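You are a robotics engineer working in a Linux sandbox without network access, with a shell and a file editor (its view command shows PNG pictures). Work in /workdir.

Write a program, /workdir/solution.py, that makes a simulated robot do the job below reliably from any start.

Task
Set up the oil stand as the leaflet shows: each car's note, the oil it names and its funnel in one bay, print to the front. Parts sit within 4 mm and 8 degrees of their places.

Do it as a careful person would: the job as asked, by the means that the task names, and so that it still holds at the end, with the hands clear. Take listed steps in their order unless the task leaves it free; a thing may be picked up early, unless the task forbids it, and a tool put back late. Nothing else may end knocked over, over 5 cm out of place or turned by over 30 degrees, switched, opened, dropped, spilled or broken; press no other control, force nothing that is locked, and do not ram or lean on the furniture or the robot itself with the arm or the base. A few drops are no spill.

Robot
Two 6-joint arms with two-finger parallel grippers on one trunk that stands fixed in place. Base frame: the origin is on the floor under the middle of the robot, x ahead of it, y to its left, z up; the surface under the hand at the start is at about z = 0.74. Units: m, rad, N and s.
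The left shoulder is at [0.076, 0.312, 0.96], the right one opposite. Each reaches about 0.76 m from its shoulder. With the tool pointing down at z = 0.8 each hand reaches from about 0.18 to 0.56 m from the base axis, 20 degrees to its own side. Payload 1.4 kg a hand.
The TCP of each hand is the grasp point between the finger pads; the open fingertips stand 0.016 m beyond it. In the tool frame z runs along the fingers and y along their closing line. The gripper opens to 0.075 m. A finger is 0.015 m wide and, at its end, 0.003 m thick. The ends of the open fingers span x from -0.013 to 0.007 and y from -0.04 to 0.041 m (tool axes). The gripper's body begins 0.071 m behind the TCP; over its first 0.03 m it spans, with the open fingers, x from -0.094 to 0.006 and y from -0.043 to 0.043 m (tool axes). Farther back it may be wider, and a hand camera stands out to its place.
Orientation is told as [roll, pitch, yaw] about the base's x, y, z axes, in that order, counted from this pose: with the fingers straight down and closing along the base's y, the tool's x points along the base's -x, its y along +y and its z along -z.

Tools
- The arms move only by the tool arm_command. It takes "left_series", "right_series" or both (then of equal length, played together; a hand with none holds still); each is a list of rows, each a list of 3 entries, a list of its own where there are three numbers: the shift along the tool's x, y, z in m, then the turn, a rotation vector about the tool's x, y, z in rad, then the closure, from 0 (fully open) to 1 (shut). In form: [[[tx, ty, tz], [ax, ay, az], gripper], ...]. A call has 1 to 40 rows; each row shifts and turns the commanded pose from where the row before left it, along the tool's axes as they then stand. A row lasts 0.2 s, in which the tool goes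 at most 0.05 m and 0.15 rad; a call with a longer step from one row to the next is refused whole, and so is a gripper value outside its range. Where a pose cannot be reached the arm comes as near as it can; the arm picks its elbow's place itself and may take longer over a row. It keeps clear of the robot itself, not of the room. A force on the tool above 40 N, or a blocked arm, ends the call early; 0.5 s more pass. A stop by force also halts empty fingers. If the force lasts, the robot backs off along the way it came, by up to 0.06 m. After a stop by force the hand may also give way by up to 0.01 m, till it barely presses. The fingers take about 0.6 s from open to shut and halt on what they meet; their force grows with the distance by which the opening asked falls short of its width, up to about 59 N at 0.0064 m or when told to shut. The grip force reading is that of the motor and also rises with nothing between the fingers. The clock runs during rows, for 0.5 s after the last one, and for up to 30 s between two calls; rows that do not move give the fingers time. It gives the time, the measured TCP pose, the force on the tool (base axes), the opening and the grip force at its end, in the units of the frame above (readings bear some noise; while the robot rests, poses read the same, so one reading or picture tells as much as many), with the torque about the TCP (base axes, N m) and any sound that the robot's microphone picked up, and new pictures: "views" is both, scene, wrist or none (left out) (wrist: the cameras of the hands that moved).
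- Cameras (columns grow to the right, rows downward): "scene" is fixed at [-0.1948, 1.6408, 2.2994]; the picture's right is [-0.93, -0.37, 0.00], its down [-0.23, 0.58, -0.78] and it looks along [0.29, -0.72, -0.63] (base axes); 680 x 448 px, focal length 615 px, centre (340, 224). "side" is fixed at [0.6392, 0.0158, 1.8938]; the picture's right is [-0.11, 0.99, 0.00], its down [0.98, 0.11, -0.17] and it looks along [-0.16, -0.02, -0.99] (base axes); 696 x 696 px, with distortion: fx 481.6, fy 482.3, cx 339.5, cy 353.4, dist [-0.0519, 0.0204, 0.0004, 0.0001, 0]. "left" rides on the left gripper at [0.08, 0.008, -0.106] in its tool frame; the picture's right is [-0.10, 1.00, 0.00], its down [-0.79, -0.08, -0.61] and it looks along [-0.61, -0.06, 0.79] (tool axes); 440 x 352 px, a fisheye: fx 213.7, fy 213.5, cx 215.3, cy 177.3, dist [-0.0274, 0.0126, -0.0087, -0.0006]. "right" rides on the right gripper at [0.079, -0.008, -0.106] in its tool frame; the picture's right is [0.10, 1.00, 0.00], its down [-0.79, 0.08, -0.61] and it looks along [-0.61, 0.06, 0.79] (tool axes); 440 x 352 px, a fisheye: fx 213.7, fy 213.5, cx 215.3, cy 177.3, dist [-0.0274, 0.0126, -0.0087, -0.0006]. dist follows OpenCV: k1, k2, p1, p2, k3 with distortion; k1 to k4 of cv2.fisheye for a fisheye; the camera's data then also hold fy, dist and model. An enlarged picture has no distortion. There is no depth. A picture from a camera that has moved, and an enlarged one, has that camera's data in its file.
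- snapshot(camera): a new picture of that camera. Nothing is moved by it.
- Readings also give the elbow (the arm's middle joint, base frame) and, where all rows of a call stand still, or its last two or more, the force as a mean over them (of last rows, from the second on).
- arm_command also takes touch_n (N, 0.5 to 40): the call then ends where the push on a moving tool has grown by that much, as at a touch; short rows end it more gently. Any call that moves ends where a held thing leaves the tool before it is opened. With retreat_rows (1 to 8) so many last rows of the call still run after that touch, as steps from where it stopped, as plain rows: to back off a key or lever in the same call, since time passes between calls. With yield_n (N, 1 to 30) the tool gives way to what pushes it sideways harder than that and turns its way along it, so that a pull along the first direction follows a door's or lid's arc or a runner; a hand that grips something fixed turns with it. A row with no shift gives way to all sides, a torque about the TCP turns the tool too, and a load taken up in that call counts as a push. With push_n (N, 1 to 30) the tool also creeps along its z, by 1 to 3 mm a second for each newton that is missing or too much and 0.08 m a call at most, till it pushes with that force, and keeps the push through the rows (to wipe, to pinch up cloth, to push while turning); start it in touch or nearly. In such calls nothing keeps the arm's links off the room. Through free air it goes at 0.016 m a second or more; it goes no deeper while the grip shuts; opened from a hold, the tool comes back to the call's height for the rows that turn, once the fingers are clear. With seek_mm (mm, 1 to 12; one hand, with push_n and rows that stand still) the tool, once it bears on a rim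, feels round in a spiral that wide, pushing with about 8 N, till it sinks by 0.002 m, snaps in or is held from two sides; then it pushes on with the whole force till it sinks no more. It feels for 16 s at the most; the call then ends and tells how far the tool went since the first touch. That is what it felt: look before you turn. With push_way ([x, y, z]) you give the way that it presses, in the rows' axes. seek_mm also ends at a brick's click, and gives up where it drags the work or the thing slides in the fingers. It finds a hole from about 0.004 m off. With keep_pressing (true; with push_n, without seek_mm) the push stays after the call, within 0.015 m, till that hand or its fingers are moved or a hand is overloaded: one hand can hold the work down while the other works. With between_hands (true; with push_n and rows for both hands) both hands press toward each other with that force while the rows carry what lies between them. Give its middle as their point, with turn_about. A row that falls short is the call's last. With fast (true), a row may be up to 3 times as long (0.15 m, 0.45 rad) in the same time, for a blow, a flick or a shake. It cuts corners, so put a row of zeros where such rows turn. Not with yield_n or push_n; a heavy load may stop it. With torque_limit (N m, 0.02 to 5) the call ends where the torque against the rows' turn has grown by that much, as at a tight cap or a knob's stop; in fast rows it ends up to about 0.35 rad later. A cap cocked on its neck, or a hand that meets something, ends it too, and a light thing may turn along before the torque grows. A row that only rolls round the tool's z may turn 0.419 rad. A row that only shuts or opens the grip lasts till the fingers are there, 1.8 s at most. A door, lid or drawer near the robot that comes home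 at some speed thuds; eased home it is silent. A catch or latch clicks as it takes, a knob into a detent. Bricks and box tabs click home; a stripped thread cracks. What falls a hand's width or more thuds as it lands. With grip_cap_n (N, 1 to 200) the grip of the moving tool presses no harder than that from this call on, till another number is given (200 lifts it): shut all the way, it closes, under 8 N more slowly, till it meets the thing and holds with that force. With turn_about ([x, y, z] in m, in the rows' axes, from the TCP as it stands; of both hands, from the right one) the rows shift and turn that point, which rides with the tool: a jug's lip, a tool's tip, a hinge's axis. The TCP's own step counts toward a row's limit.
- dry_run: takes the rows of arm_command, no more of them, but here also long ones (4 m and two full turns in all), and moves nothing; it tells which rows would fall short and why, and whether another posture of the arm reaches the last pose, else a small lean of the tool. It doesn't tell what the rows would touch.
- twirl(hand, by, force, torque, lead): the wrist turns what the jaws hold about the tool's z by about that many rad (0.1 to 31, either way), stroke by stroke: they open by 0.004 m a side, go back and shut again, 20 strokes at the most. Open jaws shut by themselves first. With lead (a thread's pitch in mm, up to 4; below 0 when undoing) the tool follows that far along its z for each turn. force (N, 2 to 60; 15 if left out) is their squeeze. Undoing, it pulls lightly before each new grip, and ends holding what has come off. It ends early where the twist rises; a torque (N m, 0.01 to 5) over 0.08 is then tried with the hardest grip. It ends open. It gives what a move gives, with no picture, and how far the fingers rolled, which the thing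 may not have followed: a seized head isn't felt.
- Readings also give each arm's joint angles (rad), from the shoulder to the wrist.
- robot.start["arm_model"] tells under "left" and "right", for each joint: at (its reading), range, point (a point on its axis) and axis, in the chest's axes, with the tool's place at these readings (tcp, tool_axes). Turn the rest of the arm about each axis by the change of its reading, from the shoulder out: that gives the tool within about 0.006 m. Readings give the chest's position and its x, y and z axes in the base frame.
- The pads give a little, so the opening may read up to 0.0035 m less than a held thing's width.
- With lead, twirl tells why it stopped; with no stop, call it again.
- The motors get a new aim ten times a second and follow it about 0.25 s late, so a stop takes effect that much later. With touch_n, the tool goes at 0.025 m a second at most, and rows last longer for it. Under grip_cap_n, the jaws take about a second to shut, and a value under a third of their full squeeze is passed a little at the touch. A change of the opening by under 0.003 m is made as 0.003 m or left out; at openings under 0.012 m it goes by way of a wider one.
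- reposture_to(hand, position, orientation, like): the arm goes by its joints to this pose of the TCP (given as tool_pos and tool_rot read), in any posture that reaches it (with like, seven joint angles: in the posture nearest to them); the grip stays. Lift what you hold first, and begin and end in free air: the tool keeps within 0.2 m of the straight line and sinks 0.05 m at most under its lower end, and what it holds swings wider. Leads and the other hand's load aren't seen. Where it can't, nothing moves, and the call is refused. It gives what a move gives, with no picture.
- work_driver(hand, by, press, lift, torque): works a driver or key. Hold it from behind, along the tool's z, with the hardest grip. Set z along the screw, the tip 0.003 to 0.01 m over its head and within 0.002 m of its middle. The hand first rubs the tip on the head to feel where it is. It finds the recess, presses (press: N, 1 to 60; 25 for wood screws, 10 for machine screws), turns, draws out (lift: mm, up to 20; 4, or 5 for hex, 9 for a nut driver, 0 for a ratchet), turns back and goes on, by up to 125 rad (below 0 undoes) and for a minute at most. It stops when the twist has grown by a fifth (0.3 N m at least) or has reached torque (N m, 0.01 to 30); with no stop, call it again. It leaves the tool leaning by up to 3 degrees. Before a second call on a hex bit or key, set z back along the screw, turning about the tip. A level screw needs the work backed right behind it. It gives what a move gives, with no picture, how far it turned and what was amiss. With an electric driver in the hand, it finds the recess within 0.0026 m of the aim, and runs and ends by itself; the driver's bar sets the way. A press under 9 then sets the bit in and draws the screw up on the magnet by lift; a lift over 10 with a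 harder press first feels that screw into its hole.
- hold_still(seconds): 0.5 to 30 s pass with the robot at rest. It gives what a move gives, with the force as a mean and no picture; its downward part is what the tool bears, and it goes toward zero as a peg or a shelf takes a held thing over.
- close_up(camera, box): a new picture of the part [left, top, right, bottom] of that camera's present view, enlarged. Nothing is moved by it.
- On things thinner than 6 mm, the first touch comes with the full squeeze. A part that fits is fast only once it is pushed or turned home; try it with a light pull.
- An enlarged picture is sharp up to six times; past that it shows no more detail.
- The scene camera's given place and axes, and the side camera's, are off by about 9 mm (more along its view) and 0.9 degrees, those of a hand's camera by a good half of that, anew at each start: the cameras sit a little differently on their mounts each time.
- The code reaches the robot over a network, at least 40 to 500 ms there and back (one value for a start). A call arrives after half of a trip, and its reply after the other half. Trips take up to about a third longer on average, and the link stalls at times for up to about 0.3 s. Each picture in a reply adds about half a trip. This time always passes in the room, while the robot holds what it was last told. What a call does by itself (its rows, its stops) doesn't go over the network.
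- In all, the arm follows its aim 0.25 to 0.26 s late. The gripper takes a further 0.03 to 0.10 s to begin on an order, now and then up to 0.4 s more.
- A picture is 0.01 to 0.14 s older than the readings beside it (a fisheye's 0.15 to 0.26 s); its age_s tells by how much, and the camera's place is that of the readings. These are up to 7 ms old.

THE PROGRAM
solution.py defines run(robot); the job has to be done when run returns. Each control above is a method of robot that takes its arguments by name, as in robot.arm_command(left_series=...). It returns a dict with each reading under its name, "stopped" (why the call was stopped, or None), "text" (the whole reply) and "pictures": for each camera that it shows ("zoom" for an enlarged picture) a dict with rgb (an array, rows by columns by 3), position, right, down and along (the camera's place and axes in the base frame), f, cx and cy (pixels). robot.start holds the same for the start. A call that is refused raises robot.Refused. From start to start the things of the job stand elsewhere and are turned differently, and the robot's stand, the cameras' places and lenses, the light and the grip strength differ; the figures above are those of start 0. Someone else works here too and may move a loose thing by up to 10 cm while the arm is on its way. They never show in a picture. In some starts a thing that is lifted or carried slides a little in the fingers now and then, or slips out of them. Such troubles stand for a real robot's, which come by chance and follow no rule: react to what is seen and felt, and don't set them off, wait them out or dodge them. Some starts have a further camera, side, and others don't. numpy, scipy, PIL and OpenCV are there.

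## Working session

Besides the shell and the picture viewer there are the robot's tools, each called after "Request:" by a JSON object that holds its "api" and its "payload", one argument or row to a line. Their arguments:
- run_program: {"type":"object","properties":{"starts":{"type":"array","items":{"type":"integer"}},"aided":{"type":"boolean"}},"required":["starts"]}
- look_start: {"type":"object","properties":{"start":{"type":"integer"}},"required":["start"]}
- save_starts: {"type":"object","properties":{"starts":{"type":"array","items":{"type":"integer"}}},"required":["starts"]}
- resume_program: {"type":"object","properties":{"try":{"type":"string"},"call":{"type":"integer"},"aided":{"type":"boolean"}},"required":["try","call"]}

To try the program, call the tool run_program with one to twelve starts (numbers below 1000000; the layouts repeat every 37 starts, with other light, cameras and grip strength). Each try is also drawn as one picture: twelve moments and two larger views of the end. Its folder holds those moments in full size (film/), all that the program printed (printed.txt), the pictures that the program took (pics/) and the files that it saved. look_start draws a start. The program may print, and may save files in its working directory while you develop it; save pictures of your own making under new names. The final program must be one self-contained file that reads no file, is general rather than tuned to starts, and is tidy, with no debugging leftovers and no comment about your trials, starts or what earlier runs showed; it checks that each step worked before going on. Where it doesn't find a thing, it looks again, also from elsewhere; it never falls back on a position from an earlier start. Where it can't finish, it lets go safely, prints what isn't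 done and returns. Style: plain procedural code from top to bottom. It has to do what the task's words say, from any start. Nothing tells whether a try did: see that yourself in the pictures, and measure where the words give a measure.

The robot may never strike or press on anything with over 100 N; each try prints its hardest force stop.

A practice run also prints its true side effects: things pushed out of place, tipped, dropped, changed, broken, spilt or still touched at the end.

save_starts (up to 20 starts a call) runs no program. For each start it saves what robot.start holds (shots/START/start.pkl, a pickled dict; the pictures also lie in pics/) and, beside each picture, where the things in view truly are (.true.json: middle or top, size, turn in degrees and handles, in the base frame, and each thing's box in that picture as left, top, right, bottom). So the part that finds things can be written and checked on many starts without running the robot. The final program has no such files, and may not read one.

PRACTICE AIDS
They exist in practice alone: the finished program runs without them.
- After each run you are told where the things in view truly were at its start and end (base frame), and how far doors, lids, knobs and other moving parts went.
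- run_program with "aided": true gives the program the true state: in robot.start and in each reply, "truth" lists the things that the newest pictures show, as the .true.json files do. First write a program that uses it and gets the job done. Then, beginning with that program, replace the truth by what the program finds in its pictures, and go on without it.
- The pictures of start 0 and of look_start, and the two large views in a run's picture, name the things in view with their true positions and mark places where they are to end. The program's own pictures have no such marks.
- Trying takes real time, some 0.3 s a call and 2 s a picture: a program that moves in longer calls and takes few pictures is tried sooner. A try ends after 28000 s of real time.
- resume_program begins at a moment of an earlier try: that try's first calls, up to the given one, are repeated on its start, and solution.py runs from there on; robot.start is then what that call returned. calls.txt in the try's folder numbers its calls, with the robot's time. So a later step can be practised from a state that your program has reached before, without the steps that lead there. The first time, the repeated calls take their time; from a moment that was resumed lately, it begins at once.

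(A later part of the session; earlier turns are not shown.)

```bash
cd /workdir; ./pr 029_start10 | cut -c1-190
```

```text
PLAN call 392 orange note set cost 0.8 left yaw -90 lean 35 y -1 to [-60.5 78 10.4 0 -6.5 0.]
396 1139 pre-grasp orange note m 0.66/0.66/39 at [-26.1 217.2 28.] r [-0 0 0.2] true [-25.5 215 28.] yaw -90 tilt 0
400 1146 gripped orange note miss [-0.6 -1.5 -1.5] [-0.1 0.1 -0.1] w 1.5 F [-0.3 0.7 0.] g 30
403 1153 in hand orange note m 0.82/0.82/43 at [-62.3 80.8 42.3] r [-1.1 -9.6 -1.7] d [17.4 -1.4 19.6 -1.4 -1.1 3.6] stand 0.76 true [-65.5 76 69.] yaw -89 tilt 7
405 1160 watched orange note m 0.52/0.73/161 at [-65 76.6 67.9] r [-0.3 -6.3 0.7] d [-1.4 0.1 1.1 0.1 -0.1 -0.3] stand 0.76 true [-65.5 76 68.] yaw -89 tilt 7
406 1164 hover orange note miss [0.6 -0.7 -0.8] [0.3 -0.2 -0.2] w 1.5 F [0.6 0.3 -0.1] g 30
407 1165 in hand orange note m 0.77/0.92/25 at [-60.8 78.9 31.6] r [-6.3 -8.4 -3.2] d [17.8 -1.3 18.4 0.2 2.3 3.] stand 0.73 true [-63.5 77 58.] yaw -91 tilt 11
408 1167 watched orange note m 0.68/0.94/158 at [-63.1 77.6 58.2] r [-8.9 -7 -0.9] d [-0.4 -0.1 -0.4 -0.2 -0.2 0.2] stand 0.73 true [-63.5 77 58.] yaw -91 tilt 11
412 1175 hover orange note miss [-0.6 -0.3 -0.8] [0.3 0.2 -0.1] w 1.5 F [-0.3 0.3 0.8] g 30
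413 1177 down 1 orange note miss [0.6 1 10.1] [-0.2 0.1 0.4] w 1.5 F [-1.1 0.1 2.7] g 30
414 1185 down 9 orange note miss [1.3 -0.2 4.4] [-0 -0.2 0.] w 1.5 F [-0.3 0.2 -0.3] g 31
415 1189 bottom orange note miss [0.5 -1 0.5] [-0.4 0.1 -0.1] w 1.5 F [0 1.4 0.] g 30
416 1190 in hand orange note m 0.66/0.99/20 at [-62 86.6 21.2] r [2.4 -6 -1.6] d [13.2 -0.5 5.7 1.2 2.6 1.2] stand 0.72 true [-62.5 78 34.] yaw -90 tilt 6
417 1192 watched orange note m 0.59/0.87/65 at [-62.6 77.9 34.] r [0.8 -6.5 0.4] d [-0.6 -0.1 0 -0.3 1.1 -0.2] stand 0.72 true [-62.5 78 34.] yaw -90 tilt 6
422 1198 find orange note m 0.89/0.89/122 at [-63.3 77.4 34.5] r [-0.5 -5.9 -0.5] true [-62.5 78 34.] yaw -90 tilt 6
PLAN call 422 blue note set cost 0.8 left yaw -90 lean 30 y 9 to [-60.5 0 10.4 0 -6.5 0.]
426 1208 pre-grasp blue note m 0.77/0.77/46 at [-68.8 215.7 28.1] r [-0 0 0.3] true [-67.5 215 28.] yaw -90 tilt 0
429 1214 gripped blue note miss [-1.1 -1.2 -0.6] [0.1 0 0.] w 1.5 F [-0.2 0.5 -0.3] g 31
 STOP call 431 stopped in row 8 (left hand): the held thing left the tool; the commanded pose is now the measured one
SETBACK the left arm ended early: stopped in row 8 (left hand): the held thing left the tool; the commanded pose is now the measured one
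436 1225 find blue note m 0.28/0.28/42 at [-69.5 213.9 28.] r [-0 0 2.6] true [-70.5 190 36.] yaw -92 tilt 17
438 1233 find blue note m 0.19/0.28/131 at [-67.6 216 28.] r [-0 0 0.2] true [-70.5 190 36.] yaw -92 tilt 17
440 1238 find blue note m 0.23/0.35/219 at [-67.4 216.5 28.] r [-0 0 0.2] true [-70.5 190 36.] yaw -92 tilt 17
442 1246 find blue note m 0.18/0.30/255 at [-67.7 216.5 28.] r [-0 0 0.6] true [-70.5 190 36.] yaw -92 tilt 17
444 1252 find blue note m 0.15/0.29/343 at [-67.4 216.4 28.] r [-0 0 0.3] true [-70.5 190 36.] yaw -92 tilt 17
SETBACK the right arm ended early: out of reach
448 1267 find blue note m 0.00/0.00/0 at [-65.2 158 117.9] r [0.1 -2.4 -4.3] true [-70.5 190 36.] yaw -92 tilt 17
451 1279 find blue note m 0.40/0.54/82 at [-70.2 216.9 28.] r [-0 0 1.1] true [-70.5 190 36.] yaw -92 tilt 17
453 1285 find blue note m 0.25/0.41/122 at [-70.3 216.9 28.] r [-0 0 0.7] true [-70.5 190 36.] yaw -92 tilt 17
455 1294 find blue note m 0.29/0.44/212 at [-70.2 213.2 28.] r [-0 0 0.9] true [-70.5 190 36.] yaw -92 tilt 17
457 1301 find blue note m 0.26/0.42/283 at [-70.8 215.9 28.] r [-0 0 1.6] true [-70.5 190 36.] yaw -92 tilt 17
459 1308 find blue note m 0.30/0.44/351 at [-70.7 215.2 28.] r [-0 0 2.4] true [-70.5 190 36.] yaw -92 tilt 17
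461 1316 find blue note m 0.24/0.41/439 at [-70.7 216.1 28.] r [-0 0 2.5] true [-70.5 190 36.] yaw -92 tilt 17
463 1327 find blue note m 0.24/0.39/491 at [-70.6 213 28.] r [-0 0 2.3] true [-70.5 190 36.] yaw -92 tilt 17
465 1336 find blue note m 0.18/0.35/580 at [-70.6 215.8 28.] r [-0 0 2.3] true [-70.5 190 36.] yaw -92 tilt 17
SETBACK the blue note is not to be found
469 1346 find blue note m 0.17/0.38/89 at [-65.6 215.6 28.] r [-0 0 0.5] true [-70.5 190 36.] yaw -92 tilt 17
471 1354 find blue note m 0.18/0.39/166 at [-71.5 215.5 28.] r [-0 0 1.3] true [-70.5 190 36.] yaw -92 tilt 17
473 1358 find blue note m 0.15/0.33/215 at [-71.5 215.5 28.] r [-0 0 1.3] true [-70.5 190 36.] yaw -92 tilt 17
475 1366 find blue note m 0.20/0.36/302 at [-71.4 215.7 28.] r [-0 0 1.9] true [-70.5 190 36.] yaw -92 tilt 17
477 1373 find blue note m 0.15/0.32/391 at [-71.4 216.1 28.] r [-0 0 1.7] true [-70.5 190 36.] yaw -92 tilt 17
480 1392 find blue note m 0.12/0.31/408 at [-71.3 216.1 28.] r [-0 0 1.6] true [-70.5 190 36.] yaw -92 tilt 17
482 1398 find blue note m 0.09/0.28/496 at [-71.1 215.9 28.] r [-0 0 1.2] true [-70.5 190 36.] yaw -92 tilt 17
484 1405 find blue note m 0.09/0.28/498 at [-71.1 215.9 28.] r [-0 0 1.2] true [-70.5 190 36.] yaw -92 tilt 17
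486 1413 find blue note m 0.07/0.26/520 at [-70.9 215.9 28.] r [-0 0 0.9] true [-70.5 190 36.] yaw -92 tilt 17
SETBACK the blue note is not to be found
490 1426 find blue note m 0.00/0.08/12 at [-25.2 215.4 28.] r [-0 0 -0.3] true [-70.5 190 36.] yaw -92 tilt 17
494 1444 find blue note m 0.32/0.44/85 at [-69.8 215.7 28.] r [-0 0 0.4] true [-70.5 190 36.] yaw -92 tilt 17
496 1450 find blue note m 0.20/0.33/133 at [-70.3 215.7 28.] r [-0 0 0.9] true [-70.5 190 36.] yaw -92 tilt 17
498 1459 find blue note m 0.22/0.34/215 at [-70 214.6 28.] r [-0 0 1.8] true [-70.5 190 36.] yaw -92 tilt 17
500 1467 find blue note m 0.16/0.37/302 at [-69.6 215.4 28.] r [-0 0 3.5] true [-70.5 190 36.] yaw -92 tilt 17
SETBACK the right arm ended early: out of reach
504 1477 find blue note m 0.00/0.02/9 at [-25.2 215.4 28.] r [-0 0 -0.3] true [-70.5 190 36.] yaw -92 tilt 17
507 1487 find blue note m 0.41/0.59/77 at [-69.9 215.9 28.] r [-0 0 0.8] true [-70.5 190 36.] yaw -92 tilt 17
509 1493 find blue note m 0.18/0.37/166 at [-69.8 215.9 28.] r [-0 0 1.5] true [-70.5 190 36.] yaw -92 tilt 17
511 1500 find blue note m 0.15/0.32/214 at [-69.9 215.7 28.] r [-0 0 2.1] true [-70.5 190 36.] yaw -92 tilt 17
513 1507 find blue note m 0.16/0.29/255 at [-70.4 215.9 28.] r [-0 0 1.2] true [-70.5 190 36.] yaw -92 tilt 17
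517 1525 find blue note m 0.13/0.29/325 at [-70.4 216 28.] r [-0 0 1.4] true [-70.5 190 36.] yaw -92 tilt 17
519 1534 find blue note m 0.11/0.29/386 at [-70.2 216 28.] r [-0 0 1.7] true [-70.5 190 36.] yaw -92 tilt 17
521 1541 find blue note m 0.09/0.27/475 at [-69.9 215.4 28.] r [-0 0 2.6] true [-70.5 190 36.] yaw -92 tilt 17
523 1548 find blue note m 0.09/0.27/564 at [-69.6 215.3 28.] r [-0 0 2.2] true [-70.5 190 36.] yaw -92 tilt 17
SETBACK the blue note is not to be found
527 1563 find blue note m 0.00/0.00/0 at [-65.2 158 117.9] r [0.1 -2.4 -4.3] true [-70.5 190 36.] yaw -92 tilt 17
530 1576 find blue note m 0.25/0.51/80 at [-70.5 213.8 28.] r [-0 0 0.3] true [-70.5 190 36.] yaw -92 tilt 17
532 1585 find blue note m 0.16/0.40/177 at [-61.6 -4.1 34.4] r [0 0 -0.5] true [-70.5 190 36.] yaw -92 tilt 17
534 1592 find blue note m 0.20/0.38/251 at [-70.4 213.9 28.] r [-0 0 1.5] true [-70.5 190 36.] yaw -92 tilt 17
536 1600 find blue note m 0.26/0.39/286 at [-70.7 213.1 28.] r [-0 0 1.3] true [-70.5 190 36.] yaw -92 tilt 17
538 1608 find blue note m 0.22/0.36/375 at [-70.7 215.3 28.] r [-0 0 2.2] true [-70.5 190 36.] yaw -92 tilt 17
540 1616 find blue note m 0.19/0.33/424 at [-70.7 214.8 28.] r [-0 0 1.8] true [-70.5 190 36.] yaw -92 tilt 17
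542 1625 find blue note m 0.17/0.32/513 at [-70.6 214.9 28.] r [-0 0 1.9] true [-70.5 190 36.] yaw -92 tilt 17
545 1639 find blue note m 0.14/0.30/602 at [-70.5 214.7 28.] r [-0 0 1.7] true [-70.5 190 36.] yaw -92 tilt 17
SETBACK the blue note is not to be found
549 1650 find blue note m 0.00/0.00/0 at [-65.2 158 117.9] r [0.1 -2.4 -4.3] true [-70.5 190 36.] yaw -92 tilt 17
552 1666 find blue note m 0.28/0.54/76 at [-70.9 215.5 28.] r [-0 0 1.5] true [-70.5 190 36.] yaw -92 tilt 17
554 1677 find blue note m 0.15/0.39/152 at [-70.9 215.5 28.] r [-0 0 1.3] true [-70.5 190 36.] yaw -92 tilt 17
557 1690 find blue note m 0.21/0.37/187 at [-71 215.5 28.] r [-0 0 1.4] true [-70.5 190 36.] yaw -92 tilt 17
559 1696 find blue note m 0.18/0.36/229 at [-71.3 215.7 28.] r [-0 0 -1.4] true [-70.5 190 36.] yaw -92 tilt 17
561 1703 find blue note m 0.18/0.33/317 at [-71 216.3 28.] r [-0 0 1.7] true [-70.5 190 36.] yaw -92 tilt 17
563 1713 find blue note m 0.16/0.31/406 at [-71 215.9 28.] r [-0 0 1.8] true [-70.5 190 36.] yaw -92 tilt 17
566 1728 find blue note m 0.13/0.30/459 at [-71 216.1 28.] r [-0 0 1.7] true [-70.5 190 36.] yaw -92 tilt 17
568 1739 find blue note m 0.11/0.29/558 at [-71 216.2 28.] r [-0 0 1.7] true [-70.5 190 36.] yaw -92 tilt 17
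SETBACK the blue note is not to be found
572 1752 find blue note m 0.00/0.00/0 at [-65.2 158 117.9] r [0.1 -2.4 -4.3] true [-70.5 190 36.] yaw -92 tilt 17
575 1765 find blue note m 0.29/0.33/94 at [-85.1 129.3 117.8] r [0.3 -2.4 21.1] true [-70.5 190 36.] yaw -92 tilt 17
577 1773 find blue note m 0.28/0.36/132 at [-70.9 216.5 28.] r [-0 0 0.9] true [-70.5 190 36.] yaw -92 tilt 17
579 1780 find blue note m 0.22/0.33/221 at [-70.2 215.8 28.] r [-0 0 1.9] true [-70.5 190 36.] yaw -92 tilt 17
581 1786 find blue note m 0.23/0.39/270 at [-71.6 216.6 28.] r [-0 0 -0.5] true [-70.5 190 36.] yaw -92 tilt 17
583 1792 find blue note m 0.18/0.35/360 at [-71.6 216 28.] r [-0 0 -0.4] true [-70.5 190 36.] yaw -92 tilt 17
585 1802 find blue note m 0.20/0.35/402 at [-71.6 215.2 28.] r [-0 0 -0.7] true [-70.5 190 36.] yaw -92 tilt 17
587 1809 find blue note m 0.19/0.34/444 at [-71.6 215.1 28.] r [-0 0 -0.9] true [-70.5 190 36.] yaw -92 tilt 17
589 1820 find blue note m 0.15/0.31/533 at [-71.6 215.5 28.1] r [-0 0 -0.7] true [-70.5 190 36.] yaw -92 tilt 17
SETBACK the blue note is not to be found
594 1837 find blue note m 0.00/0.00/0 at [-65.2 158 117.9] r [0.1 -2.4 -4.3] true [-70.5 190 36.] yaw -92 tilt 17
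597 1848 find blue note m 0.15/0.43/89 at [-69.8 215.3 28.] r [-0 0 0.4] true [-70.5 190 36.] yaw -92 tilt 17
599 1855 find blue note m 0.21/0.47/165 at [-70.2 215.4 28.] r [-0 0 1.1] true [-70.5 190 36.] yaw -92 tilt 17
602 1868 find blue note m 0.19/0.40/214 at [-70.2 213.6 28.] r [-0 0 1.3] true [-70.5 190 36.] yaw -92 tilt 17
604 1877 find blue note m 0.17/0.37/303 at [-70.2 213.8 28.] r [-0 0 1.6] true [-70.5 190 36.] yaw -92 tilt 17
607 1889 find blue note m 0.13/0.35/392 at [-70.2 213.8 28.] r [-0 0 1.7] true [-70.5 190 36.] yaw -92 tilt 17
609 1899 find blue note m 0.10/0.34/412 at [-70.2 214 28.] r [-0 0 1.7] true [-70.5 190 36.] yaw -92 tilt 17
611 1906 find blue note m 0.10/0.35/462 at [-70.2 214.1 28.] r [-0 0 2.] true [-70.5 190 36.] yaw -92 tilt 17
613 1915 find blue note m 0.10/0.35/465 at [-70.1 214.1 28.] r [-0 0 2.2] true [-70.5 190 36.] yaw -92 tilt 17
SETBACK the blue note is not to be found
617 1926 find blue note m 0.00/0.00/0 at [-65.2 158 117.9] r [0.1 -2.4 -4.3] true [-70.5 190 36.] yaw -92 tilt 17
620 1939 find blue note m 0.41/0.48/83 at [-71.2 215.7 28.] r [-0 0 0.9] true [-70.5 190 36.] yaw -92 tilt 17
622 1946 find blue note m 0.18/0.34/172 at [-71.2 215.8 28.] r [-0 0 0.9] true [-70.5 190 36.] yaw -92 tilt 17
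624 1953 find blue note m 0.18/0.32/214 at [-71.3 216.6 28.] r [-0 0 1.1] true [-70.5 190 36.] yaw -92 tilt 17
626 1964 find blue note m 0.14/0.33/262 at [-71.7 217.4 28.] r [-0 0 -2.5] true [-70.5 190 36.] yaw -92 tilt 17
629 1980 find blue note m 0.12/0.30/283 at [-71.6 217.3 28.] r [-0 0 -1.6] true [-70.5 190 36.] yaw -92 tilt 17
631 1987 find blue note m 0.10/0.28/378 at [-71.3 216.6 28.] r [-0 0 -0.2] true [-70.5 190 36.] yaw -92 tilt 17
633 1997 find blue note m 0.12/0.30/471 at [-71.2 215.9 28.] r [-0 0 0.6] true [-70.5 190 36.] yaw -92 tilt 17
635 2006 find blue note m 0.10/0.30/486 at [-71.2 216.5 28.] r [-0 0 0.5] true [-70.5 190 36.] yaw -92 tilt 17
SETBACK the blue note is not to be found
639 2018 find blue note m 0.00/0.01/9 at [-25.3 215.4 28.] r [-0 0 -0.3] true [-70.5 190 36.] yaw -92 tilt 17
642 2031 find blue note m 0.77/0.86/28 at [-72 215.2 28.] r [-0 0 0.6] true [-70.5 190 36.] yaw -92 tilt 17
644 2037 find blue note m 0.33/0.39/77 at [-72 215.2 28.] r [-0 0 0.5] true [-70.5 190 36.] yaw -92 tilt 17
646 2042 find blue note m 0.16/0.26/166 at [-70.8 215.5 28.] r [-0 0 1.8] true [-70.5 190 36.] yaw -92 tilt 17
648 2052 find blue note m 0.22/0.36/215 at [-71.7 216.2 28.] r [-0 0 0.3] true [-70.5 190 36.] yaw -92 tilt 17
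650 2062 find blue note m 0.15/0.29/304 at [-70.6 216.6 28.] r [-0 0 1.9] true [-70.5 190 36.] yaw -92 tilt 17
653 2076 find blue note m 0.12/0.29/393 at [-69.9 215.8 28.] r [-0 0 1.6] true [-70.5 190 36.] yaw -92 tilt 17
655 2083 find blue note m 0.10/0.28/408 at [-70 215.4 28.] r [-0 0 1.5] true [-70.5 190 36.] yaw -92 tilt 17
658 2098 find blue note m 0.09/0.28/422 at [-70 215.2 28.] r [-0 0 1.6] true [-70.5 190 36.] yaw -92 tilt 17
SETBACK the blue note is not to be found
662 2114 find blue note m 0.00/0.00/0 at [-65.2 158 117.9] r [0.1 -2.4 -4.3] true [-70.5 190 36.] yaw -92 tilt 17
665 2129 find blue note m 0.15/0.40/91 at [-67.4 216.9 28.] r [-0 0 0.8] true [-70.5 190 36.] yaw -92 tilt 17
667 2135 find blue note m 0.28/0.44/109 at [-70.5 219.5 28.] r [-0 0 -0.] true [-70.5 190 36.] yaw -92 tilt 17
669 2142 find blue note m 0.08/0.44/227 at [-51.5 -5.2 34.4] r [0 0 -0.8] true [-70.5 190 36.] yaw -92 tilt 17
671 2151 find blue note m 0.15/0.32/233 at [-70.7 217.8 28.] r [-0 0 0.6] true [-70.5 190 36.] yaw -92 tilt 17
674 2168 find blue note m 0.11/0.30/282 at [-70.8 217.9 28.] r [-0 0 0.6] true [-70.5 190 36.] yaw -92 tilt 17
676 2178 find blue note m 0.06/0.26/371 at [-66.1 216.9 28.] r [-0 0 1.3] true [-70.5 190 36.] yaw -92 tilt 17
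678 2188 find blue note m 0.06/0.25/30 at [-284 -285.2 1.] r [-17.8 88.7 17.8] true [-70.5 190 36.] yaw -92 tilt 17
680 2195 find blue note m 0.04/0.26/485 at [-65.8 216.8 28.] r [-0 0 0.8] true [-70.5 190 36.] yaw -92 tilt 17
SETBACK the blue note is not to be found
684 2208 find blue note m 0.00/0.07/11 at [-25.3 215.4 28.] r [-0 0 -0.3] true [-70.5 190 36.] yaw -92 tilt 17
687 2224 find blue note m 0.21/0.38/90 at [-67 215.7 28.] r [-0 0 0.9] true [-70.5 190 36.] yaw -92 tilt 17
689 2231 find blue note m 0.20/0.27/132 at [-69.1 215.7 28.] r [-0 0 -0.] true [-70.5 190 36.] yaw -92 tilt 17
691 2238 find blue note m 0.23/0.34/214 at [-69.6 216.3 28.] r [-0 0 0.8] true [-70.5 190 36.] yaw -92 tilt 17
693 2249 find blue note m 0.22/0.42/250 at [-69.7 216.7 28.] r [-0 0 0.6] true [-70.5 190 36.] yaw -92 tilt 17
695 2258 find blue note m 0.15/0.37/339 at [-69.6 216.5 28.] r [-0 0 0.4] true [-70.5 190 36.] yaw -92 tilt 17
698 2271 find blue note m 0.11/0.35/429 at [-69.4 215.8 28.] r [-0 0 0.1] true [-70.5 190 36.] yaw -92 tilt 17
700 2279 find blue note m 0.10/0.34/444 at [-69.4 215.7 28.] r [-0 0 0.2] true [-70.5 190 36.] yaw -92 tilt 17
702 2288 find blue note m 0.08/0.32/533 at [-69.4 215.6 28.] r [-0 0 0.1] true [-70.5 190 36.] yaw -92 tilt 17
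SETBACK the blue note is not to be found
<run_path>.Setback: the blue note could not be set
CPU 213 CLOCK 2295
```

```bash
cd /workdir && ls && wc -l p_*.py d_*.py && cat mk res pr && cat p_geom.py p_shapes.py
```

```text
__pycache__
d_a.py
d_b.py
d_base.py
d_r.py
d_rr.py
d_survey.py
ex1.py
ex2.py
ex3.py
ex4.py
ex5.py
ex_base.py
fitstand.py
handview.py
kin0.py
mk
mont.py
old_grasp.py
p_calib.py
p_find.py
p_geom.py
p_grasp.py
p_job.py
p_move.py
p_plan.py
p_shapes.py
p_vision.py
piclib.py
pics
pr
res
runs
shots
solution.py
start0
t1.py
t10.py
t11.py
t12.py
t13.py
t14.py
t15.py
t16.py
t2.py
t3.py
t4.py
t4e.py
t5.py
t6.py
t7.py
t8.py
t9.py
t9b.py
t_dev.py
t_edit.py
t_run.py
truthlib.py
v
  104 p_calib.py
  227 p_find.py
  129 p_geom.py
  247 p_grasp.py
  233 p_job.py
  172 p_move.py
  182 p_plan.py
  248 p_shapes.py
  163 p_vision.py
    9 d_a.py
   25 d_b.py
   80 d_base.py
    9 d_r.py
    1 d_rr.py
   11 d_survey.py
 1840 total
#!/bin/bash
cd /workdir
parts=$(ls -U p_geom.py p_shapes.py p_vision.py p_calib.py p_plan.py p_move.py p_find.py p_grasp.py p_job.py 2>/dev/null)
if [ "$1" = sol ]; then shift; cat $parts "$@" > solution.py; python -m py_compile solution.py
else t=$1; shift; cat $parts t_dev.py $t > t_run_$$.py; OMP_NUM_THREADS=1 OPENBLAS_NUM_THREADS=1 python t_run_$$.py "$@"; rm t_run_$$.py; fi
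#!/bin/bash
echo "RESUME=('$1',$2)" > /workdir/d_rr.py; /workdir/mk sol d_base.py d_rr.py ${3:-d_r.py}
#!/bin/bash
# pr run [grep pattern]
grep -v "^ *File\|^    \|Traceback\|^\.$\|^$\|^====" /workdir/runs/$1/printed.txt | grep -E "${2:-.}" | grep -v measuring | sed 's/  */ /g; s/\[ /[/g; s/ \]/]/g; s/\. / /g' | cut -c1-200
from types import SimpleNamespace

import cv2
import numpy as np
from scipy.sparse.csgraph import dijkstra
from scipy.spatial.transform import Rotation

RANDOM = np.random.default_rng(1)

# ---------------------------------------------------------------- poses

X, Y, Z = np.eye(3)
DOWN = np.diag([-1.0, 1.0, -1.0])


def vec(*values):
    return np.array(values, float)


def unit(v):
    return v / np.maximum(np.linalg.norm(v, axis=-1, keepdims=True), 1e-12)


def pose(R=np.eye(3), p=(0.0, 0.0, 0.0)):
    R, p = np.asarray(R, float), np.asarray(p, float)
    T = np.zeros(np.broadcast_shapes(R.shape[:-2], p.shape[:-1]) + (4, 4))
    T[..., :3, :3], T[..., :3, 3], T[..., 3, 3] = R, p, 1.0
    return T


def shift(p):
    return pose(p=p)


def spin(w):
    return pose(Rotation.from_rotvec(w.reshape(-1, 3)).as_matrix().reshape(w.shape + (3,)))


def turn(axis, angle):
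    return spin(np.asarray(angle, float)[..., None] * axis)


def inv(T):
    R = np.swapaxes(T[..., :3, :3], -1, -2)
    return pose(R, -(R @ T[..., :3, 3:])[..., 0])


def apply(T, points):
    return points @ np.swapaxes(T[..., :3, :3], -1, -2) + T[..., None, :3, 3]


def rotvec(T):
    return Rotation.from_matrix(T[..., :3, :3].reshape(-1, 3, 3)).as_rotvec().reshape(T.shape[:-2] + (3,))


def step(d):
    """The pose of a shift d[:3] and a rotation vector d[3:]."""
    return pose(spin(d[..., 3:])[..., :3, :3], d[..., :3])


def unstep(T):
    return np.concatenate([T[..., :3, 3], rotvec(T)], -1)


def apart(A, B):
    """Distance and angle between poses."""
    d = unstep(inv(A) @ B)
    return np.linalg.norm(d[..., :3], axis=-1), np.linalg.norm(d[..., 3:], axis=-1)


def dots(*axes):
    """Every combination of the given values, one in each row."""
    return np.stack(np.meshgrid(*[np.asarray(a, float) for a in axes], indexing="ij"), -1).reshape(-1, len(axes))


# ---------------------------------------------------------------- kinematics

SIDE = {"left": 1.0, "right": -1.0}
UPPER, FORE, FORE_BEND, WRIST = 0.264, 0.25224, 0.24017, 0.074
GRIP_POINT = vec(0.044, 0.0, 0.1663)
LOW = vec(-2.5, -0.75, 0.30, -1.535, -1.53, -2.059)
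HIGH = vec(2.5, 2.05, 3.05, 1.535, 1.53, 2.059)


def arm_root(hand):
    return vec(0.06, 0.3 * SIDE[hand], 0.96)


def joint_frames(hand, q):
    """Frames at the six joints and at the TCP. Joints: swing, three pitches, side bend, roll."""
    q = np.asarray(q, float)
    swing = shift(arm_root(hand)) @ turn(Z, q[..., 0])
    shoulder = swing @ shift(0.02 * X) @ turn(Y, q[..., 1])
    elbow = shoulder @ shift(UPPER * Z) @ turn(Y, q[..., 2] - FORE_BEND)
    pitch = elbow @ shift(FORE * Z) @ turn(Y, q[..., 3] + FORE_BEND - np.pi)
    bend = pitch @ shift(-WRIST * Z) @ turn(X, q[..., 4])
    roll = bend @ turn(Z, q[..., 5])
    return [swing, shoulder, elbow, pitch, bend, roll, roll @ pose(DOWN, DOWN @ GRIP_POINT)]


def forward(hand, q):
    return joint_frames(hand, q)[-1]


def inverse(hand, T):
    """Joint angles for tool poses, and how far (rad) they stay within the joints' ranges."""
    wrist = T[..., :3, 3] - T[..., :3, :3] @ GRIP_POINT - arm_root(hand)
    swing = np.arctan2(wrist[..., 1], wrist[..., 0])
    M = turn(Z, -swing)[..., :3, :3] @ T[..., :3, :3] @ DOWN
    pitch = np.arctan2(M[..., 0, 2], M[..., 2, 2])
    out = np.hypot(wrist[..., 0], wrist[..., 1]) - 0.02 + WRIST * np.sin(pitch)
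    up = wrist[..., 2] + WRIST * np.cos(pitch)
    cosine = (out ** 2 + up ** 2 - UPPER ** 2 - FORE ** 2) / (2 * UPPER * FORE)
    fold = np.arccos(np.clip(cosine, -1, 1))
    shoulder = np.arctan2(out, up) - np.arctan2(FORE * np.sin(fold), UPPER + FORE * np.cos(fold))
    elbow = fold + FORE_BEND
    q = np.stack([swing, shoulder, elbow, pitch - shoulder - elbow + np.pi,
                  -np.arcsin(np.clip(M[..., 1, 2], -1, 1)), np.arctan2(M[..., 1, 0], M[..., 1, 1])], -1)
    return q, np.minimum(q - LOW, HIGH - q).min(-1) - np.maximum(cosine - 1, 0)


def read_pose(reply, hand):
    return pose(Rotation.from_euler("xyz", reply[hand + "_tool_rot"]).as_matrix() @ DOWN, reply[hand + "_tool_pos"])


def read_joints(reply, hand):
    q, s = np.array(reply[hand + "_joint angles"]), SIDE[hand]
    return vec(-s * q[0], q[1], q[3], q[4], s * (q[5] - np.pi / 2), s * q[6])

# ---------------------------------------------------------------- shapes
# A shape has solids (boxes with rounded upright edges: middle, half sizes, radius), edges (point,
# tangent, way out, the two faces that meet there, the tone on the inner side) and marks (point,
# tone, weight: above zero where that tone should show, below zero where it should not).

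MM = 0.001

# A tone is the least of some ramps over a colour's redness, blueness and brightness (logarithms,
# reckoned against the bench) and a constant. It is about 0 on the bench and 1 on the thing.
RAMPS = {
    "light": [(0, 0, 2.9, 0)],
    "dark": [(0, 0, -2.9, 0)],
    "brown": [(6, 0, 0, -0.15), (0, 0, -2.5, 0.25), (-3, 0, 0, 2.9)],
    "white": [(0, 4.5, 0, -0.1), (0, 0, 2.9, 1), (5, 0, 0, 2.3)],
    "steel": [(0, 4.5, 0, -0.1), (5, 0, 0, 2.3)],
    "green": [(-3.3, -3.3, 0, 0), (-6, 0, 0, 0)],
    "blue": [(-1.7, 1.7, 0, -0.6)],
    "orange": [(0, -5, 0, 0), (8, 0, 3.2, -0.2), (9, 0, 0, 0), (0, 0, 0, 1.6)],
    "vivid": [(3.3, -3.3, 1.65, -0.65), (0, 0, 0, 1.6)],
    "red": [(2.5, 0, 0, -1.3), (0, 2, 0, 1.6)],
    "grey": [(0, 0, -2.2, 0.1), (-6, 0, 0, 1.6), (5, 0, 0, 1.7)],
    "slate": [(0, 5.5, 0, 0.1), (0, 0, -2, 0.1), (5, 0, 0, 1.7)],
    "black": [(0, 0, -1.2, -0.3), (-5, 0, 0, 2)],
}
TONES = list(RAMPS)


def solid(x, y, z0, z1, hx, hy, radius=0.0):
    return vec(x, y, (z0 + z1) / 2, hx, hy, (z1 - z0) / 2, radius) * MM


def ring(hx, hy, radius, nx, ny, arc):
    """Corners of a rounded rectangle, anticlockwise."""
    points = []
    for k, count in enumerate((nx, ny, nx, ny)):
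        signs = vec(*((1, 1), (-1, 1), (-1, -1), (1, -1), (1, 1))[k:k + 2])
        angles = (k + np.linspace(0, 1, arc + 1)) * np.pi / 2
        first, second = signs * (hx - radius, hy - radius)
        bend = first + radius * np.c_[np.cos(angles), np.sin(angles)]
        points += [bend[:-1], bend[-1] + np.arange(count)[:, None] / max(count, 1) * (second - first)]
    return np.vstack(points)


def loft(sections, tone, at=(0, 0), pitch=5.0, arc=6):
    """Edges of a closed body through sections (z, half x, half y, corner radius), in mm."""
    sections = vec(*sections)
    nx, ny = np.ceil(2 * (sections[:, 1:3] - sections[:, 3:]).max(0) / pitch).astype(int)
    levels = [a + (b - a) * t for a, b in zip(sections, sections[1:])
              for t in np.linspace(0, 1, int(np.ceil((b[0] - a[0]) / pitch)), endpoint=False)] + [sections[-1]]
    V = np.array([np.insert(ring(*s[1:], nx, ny, arc) + at, 2, s[0], axis=1) for s in levels]) * MM
    W = np.roll(V, -1, 1)
    N = unit(np.cross(W[1:] - V[:-1], V[1:] - W[:-1]))
    lid = np.broadcast_to(Z, N[:1].shape)
    rows = []
    for a, b, n, m in ((V[:-1], V[1:], N, np.roll(N, 1, 1)),
                       (V, W, np.concatenate([-lid, N]), np.concatenate([N, lid]))):
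        for front, back in ((n, m), (m, n)):
            rows.append(np.concatenate([(a + b) / 2, unit(b - a), n + m, front, back], -1).reshape(-1, 15))
    rows = np.vstack(rows)
    rows = rows[(rows[:, 9:12] * rows[:, 12:15]).sum(1) < 0.9999]
    return np.insert(rows, 15, TONES.index(tone), axis=1)


def outline(x, y, z, hx, hy, radius, tone, pitch=5.0):
    """Edges of a rounded rectangle drawn on a face that looks up, in mm."""
    nx, ny = np.ceil(2 * vec(hx - radius, hy - radius) / pitch).astype(int)
    V = np.insert(ring(hx, hy, radius, nx, ny, int(np.ceil(radius / 2.5))) + (x, y), 2, z, axis=1) * MM
    W = np.roll(V, -1, 0)
    D = unit(W - V)
    return np.c_[(V + W) / 2, D, np.cross(D, Z), np.tile(vec(0, 0, 1, 0, 0, 0, TONES.index(tone)), (len(V), 1))]


def moved(edges, T):
    out = edges.copy()
    out[:, :15] = (edges[:, :15].reshape(-1, 5, 3) @ T[:3, :3].T).reshape(-1, 15)
    out[:, :3] += T[:3, 3]
    return out


def disc(z, radius):
    return z, radius, radius, radius


def hoop(z, hx, hy, radius, pitch=16.0):
    """Points round a rounded rectangle at a height."""
    nx, ny = np.ceil(2 * vec(hx - radius, hy - radius) / pitch).astype(int)
    return np.insert(ring(hx, hy, radius, nx, ny, int(np.ceil(1.6 * radius / pitch))), 2, z, axis=1)


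def marks(tone, weight, *points):
    points = np.vstack(points) * MM
    return np.c_[points, np.tile(vec(TONES.index(tone), weight / len(points)), (len(points), 1))]


def shape(solids, edges, tints):
    skin = [hoop(z, *s[[3, 4, 6]], 0.01) + (*s[:2], 0)
            for s in solids for z in s[2] + np.linspace(-1, 1, 2 + int(s[5] / 0.008)) * s[5]]
    return {"solids": np.array(solids), "edges": np.vstack(edges), "marks": np.vstack(tints), "skin": np.vstack(skin)}


# The stand's frame is the frame of the whole job. It lies on the bench under the middle of the
# stand's plate, x points to the back. Every part's own frame is parallel to it once the part is set.
BAY = {"orange": 78.0, "blue": 0.0, "green": -78.0}
PLATE, SLOT_X, POCKET_X, RAIL_X, POST_Y, POST_TOP = 10.4, -60.5, -10.5, 49.5, 123.0, 108.4


def stand_shape():
    solids = [solid(0, 0, 0, PLATE, 82.3, 132, 6), solid(SLOT_X, 0, 0, 20.9, 9, 117),
              solid(POCKET_X, 0, 0, 27.7, 28.8, 117), solid(RAIL_X, 0, 0, 16, 31.3, 117)]
    edges = [loft([(0, 82.3, 132, 6), (PLATE, 82.3, 132, 6)], "dark", pitch=7),
             outline(SLOT_X, 0, 20.9, 8.85, 116.7, 2, "light", 9),
             outline(POCKET_X, 0, 27.7, 28.8, 116.7, 2, "light", 7),
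             outline(RAIL_X, 0, 16, 31, 116.7, 2, "light", 9), outline(RAIL_X, 0, 16, 26.15, 104.3, 0, "dark", 7)]
    for y in BAY.values():
        edges += [outline(SLOT_X, y, 20.9, 1.75, 35, 0, "dark", 7), outline(POCKET_X, y, 27.7, 22.5, 30.5, 0, "dark"),
                  outline(-76.5, y, PLATE, 5.6, 31, 0, "light", 4)]
    for side in (-1, 1):
        y = side * POST_Y
        solids += [solid(RAIL_X, y, 0, POST_TOP, 7, 7, 7), solid(RAIL_X, y, 0, 125.4, 4, 4, 4)]
        edges += [outline(RAIL_X, y, POST_TOP, 7, 7, 7, "white"), outline(-75.5, side * 124, 11.4, 6, 6, 6, "light")]
    inside = np.vstack([hoop(10, 79, 129, 6), hoop(10, 74, 124, 6), hoop(10, 60, 110, 6, 30)])
    tints = [marks("brown", 1, inside[(inside[:, 0] > -68) | (np.abs(np.abs(inside[:, 1]) - 39) < 7)]),
             marks("brown", -1, hoop(3, 87, 137, 9), hoop(0, 94, 144, 14, 24), hoop(0, 108, 158, 20, 30))]
    return {**shape(solids, edges, tints), "hides_itself": True}


def tray_shape():
    tints = [marks("steel", 1, hoop(9, 13, 92, 0, 14)), marks("steel", -1, hoop(9, 33, 112, 0, 20), hoop(9, 9, 124, 0, 250))]
    edges = [outline(0, 0, 18, 24.3, 102.3, 6, "steel"), outline(0, 0, 18, 21.6, 99.6, 4, "dark")]
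    return shape([solid(0, 0, 0, 18, 24.5, 102.5, 6)], edges, tints)


def rail_shape():
    holes = [(y, 10.45) for y in BAY.values()] + [(y, 4.6) for y in (-POST_Y, POST_Y)]
    edges = [outline(0, 0, 12, 20, 133, 5.6, "white")] + [outline(0, y, 12, r, r, r, "dark") for y, r in holes]
    tints = [marks("white", 1, hoop(12, 15, 128, 0, 16)), marks("white", -0.7, hoop(6, 30, 143, 0, 24)),
             marks("white", -0.3, *[hoop(12, 4, 4, 0) + (0, y, 0) for y in BAY.values()])]
    return shape([solid(0, 0, 0, 12, 20, 133, 5.6)], edges, tints)


FUNNEL = [disc(0, 4.25), disc(86, 9.65), disc(139, 25.15), disc(142, 27.6)]
TAB = dots(np.linspace(-11.2, 11.2, 9), (-31.5, -34, -36.5), [141]) * MM


def funnel_shape(tone):
    """Its frame lies in the tip, z points to the mouth, the tab to -y."""
    def hoops(heights, grow, pitch):
        return [hoop(*disc(z, np.interp(z, *vec(*FUNNEL).T[:2]) + grow), pitch) for z in heights]
    solids = [solid(0, 0, low, *disc(high, r)) for low, high, r in
              ((0, 40, 6.5), (40, 88, 10), (88, 106, 15), (106, 124, 21), (124, 142, 28))]
    tints = [marks(tone, 1, *hoops((6, 25, 45, 65, 85), -4, 30), *hoops((105, 122, 137), -5, 16)),
             marks(tone, -1, *hoops((5, 35, 65, 90, 115, 138), 9, 30), [(0, 0, -10)] * 3, hoop(*disc(156, 20), 30))]
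    tab = loft([(140.2, 7, 7, 2), (142, 7, 7, 2)], tone, (0, -31.1), 1.5, 2)
    cone, lip = (loft(sections, tone, pitch=4, arc=8) for sections in (FUNNEL[:3], [disc(139, 26.7), FUNNEL[3]]))
    edges = [cone[cone[:, 2] < 0.138], lip[lip[:, 2] > 0.141], tab[tab[:, 1] < -0.029]]
    return shape(solids + [solid(0, -32, 139, 142, 7, 6)], edges, tints)


def bottle_shape(tone, cap):
    """Its label looks to -x."""
    body = loft([(0, 17.5, 25.5, 10), (3.5, 21, 29, 12.5), (100, 21, 29, 12.5), (105, 20.1, 28, 11.5), disc(119.5, 10.5)], tone)
    body = body[((body[:, 9:12] * body[:, 12:15]).sum(1) > 0.3) & (body[:, 2] < 0.117) | (body[:, 2] < 1e-4)]
    solids = [solid(0, 0, 0, 106, 21, 29, 12), solid(0, 0, 106, 114, 17, 22, 12), solid(0, 0, 114, 146, 15, 15, 15)]
    tints = [marks(tone, 0.5, *[hoop(z, 16, 24, 10, 20) for z in (9, 22, 100)]),
             marks(cap, 0.5, hoop(*disc(133, 10)), hoop(*disc(142, 10))),
             marks(cap, -0.5, *[hoop(z, 29, 37, 18, 30) for z in (2, 50, 100)]), marks(cap, -0.5, hoop(*disc(146, 24)))]
    shoulder = outline(0, 0, 105, 20.1, 28, 11.5, "light", 4)
    shoulder[:, 9:12] = shoulder[:, 6:9]
    label = [outline(62.7, 0, 21, 32.2, half, 0, "brown", 7) for half in (19.5, 23.4)] + [outline(84, 0, 21, 9.2, 9.2, 9.2, "light")]
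    label = moved(np.vstack(label), turn(Y, -np.pi / 2))
    edges = [body, shoulder, label, loft([disc(128.5, 14.9), disc(145.3, 14.9)], cap, pitch=4)]
    return {**shape(solids, edges, tints), "print": dots([-21], np.linspace(-13, 13, 5), np.linspace(36, 86, 8)) * MM}


def note_shape(tone):
    """Its print looks to -x. That face shows the note's colour only at its head and foot."""
    top = np.linspace(-30, 30, 9)
    body = loft([(0, 1, 34, 0), (48, 1, 34, 0)], tone, pitch=2, arc=0)
    field = moved(outline(27.3, 0, 1, 13.8, 30, 0, tone, 3), turn(Y, -np.pi / 2))
    field[:, 6:9] *= -1
    edges = [body[np.abs(body[:, 2] - 0.024) > 0.012], field[np.abs(field[:, 4]) > 0.5]]
    tints = [marks(tone, 1, dots([0], top, [46.5])), marks(tone, -1, dots((-7, 7), top, [56]), dots([0], (-43, 43), (40, 48)))]
    return {**shape([solid(0, 0, 0, 48, 1, 34)], edges, tints), "print": dots([-1], top * 0.8, (21, 25, 29, 33)) * MM}


def rack_shape():
    tints = [marks("slate", 1, hoop(12, 49, 37, 0, 12)), marks("slate", -1, hoop(3, 64, 52, 0, 16))]
    return shape([solid(0, 0, 0, 14, 54, 42, 4)], [loft([(0, 54, 42, 4), (14, 54, 42, 4)], "dark")], tints)


def neighbours():
    """Room to be kept out of: the bench, the two leaflets, the viscosity rig and the shelf."""
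    def leaflet(x, y):
        return [(shift(vec(x, y, 0) * MM) @ turn(Y, 0.5), np.array([solid(25, 0, 0, 305, 25, 218)])),
                (np.eye(4), np.array([solid(x + 100, y, 0, 8, 100, 218)]))]
    rig = [solid(-185, -600, 0, 86, 85, 240), solid(-42, -412, 0, 57, 62, 61), solid(-130, -800, 0, 180, 160, 290)]
    shelf = shift(vec(-45, 435, 0) * MM) @ turn(Z, -0.285), np.array([solid(200, 400, -700, 1000, 215, 400)])
    return [(np.eye(4), np.array([solid(0, 0, -50, 0, 900, 1200)])), (np.eye(4), np.array(rig)), shelf,
            *leaflet(198, -10), *leaflet(132, -657)]


# ---------------------------------------------------------------- the hand

# Sections of a finger in the tool's frame: z, back edge, thickness, gap of the back edge off the pad.
FINGER = vec((13.7, -5.3, 2.54, 0), (6.7, -11, 3.92, 0.05), (-1.3, -18.05, 5.34, 0.22), (-11.3, -27.15, 7.02, 0.76),
             (-23.3, -37.9, 11.74, 1.5), (-35.3, -49.1, 16.91, 2.28), (-45.3, -66, 21, 2), (-50, -94, 26, 2),
             (-66, -94, 26, 2)) * MM
FINGER_FRONT, FINGER_TIP, OPENING = 0.0074, 0.016, 0.075


def finger_sections(heights):
    return np.array([np.interp(-heights, -FINGER[:, 0], column) for column in FINGER.T[1:]])


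def finger_shape(width):
    """The outlines of the fingers as the hand's camera sees them."""
    z = np.linspace(0.013, -0.035, 25)
    back, thick, gap = finger_sections(z)
    edges, tints = [], []
    for side in (-1, 1):
        for x, y, way in ((FINGER_FRONT + 0 * z, thick, side * Y), (back, gap, -side * Y)):
            V = np.c_[x, side * (width / 2 + y), z]
            edges.append(np.c_[(V[1:] + V[:-1]) / 2, unit(V[1:] - V[:-1]),
                               np.tile([*way, *X, 0, 0, 0, TONES.index("black")], (len(z) - 1, 1))])
            tints += [marks("black", 0.2, (V[3::2] - 0.0015 * way) / MM), marks("black", -0.2, (V[::2] + 0.003 * way) / MM)]
        tints += [marks("black", weight, [(1, side * (width / 2 + 0.001) / MM, z)]) for weight, z in ((0.1, 12), (-0.1, 22))]
    return {"edges": np.vstack(edges), "marks": np.vstack(tints)}


def hand_hulls(width):
    """Sets of points whose convex hulls cover the hand."""
    z = np.r_[FINGER_TIP, FINGER[:, 0]]
    back, thick, _ = finger_sections(z)
    hulls = [np.array([(x, side * (width / 2 + y), z[j]) for j in (i, i + 1)
                       for x in (FINGER_FRONT, back[j]) for y in (0, thick[j])])
             for side in (-1, 1) for i in range(len(z) - 1)]
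    return hulls + [dots((-0.094, -0.04, 0.01), np.linspace(-0.05, 0.05, 5), (-0.06, -0.1, -0.14))]


def hand_balls(width):
    """Balls (middle, radius) that fill the hand. They are a little larger the farther back they lie."""
    z = vec(14.7, 10, 5, 0, -6, -13, -21, -31, -43, -56) * MM
    balls = [(x, side * (width + thick) / 2, height, thick / 2 + 0.05 * (FINGER_TIP - height))
             for height, back, thick, _ in zip(z, *finger_sections(z)) for side in (-1, 1)
             for x in np.linspace(back + thick / 2, FINGER_FRONT - thick / 2, 5)]
    body = np.vstack([dots(np.linspace(-80, -8, 4), (-14, 14), [-82], [22]), dots(np.linspace(-88, 0, 8), (-36, 36), (-76, -93), [9])])
    rest = vec((-44, 0, -105, 36), (-44, 0, -135, 36), (0, 0, -112, 22), (28, 0, -120, 22), (55, 0, -122, 24), (82, 0, -112, 30))
    return np.vstack([balls, body * MM, rest * MM])
```

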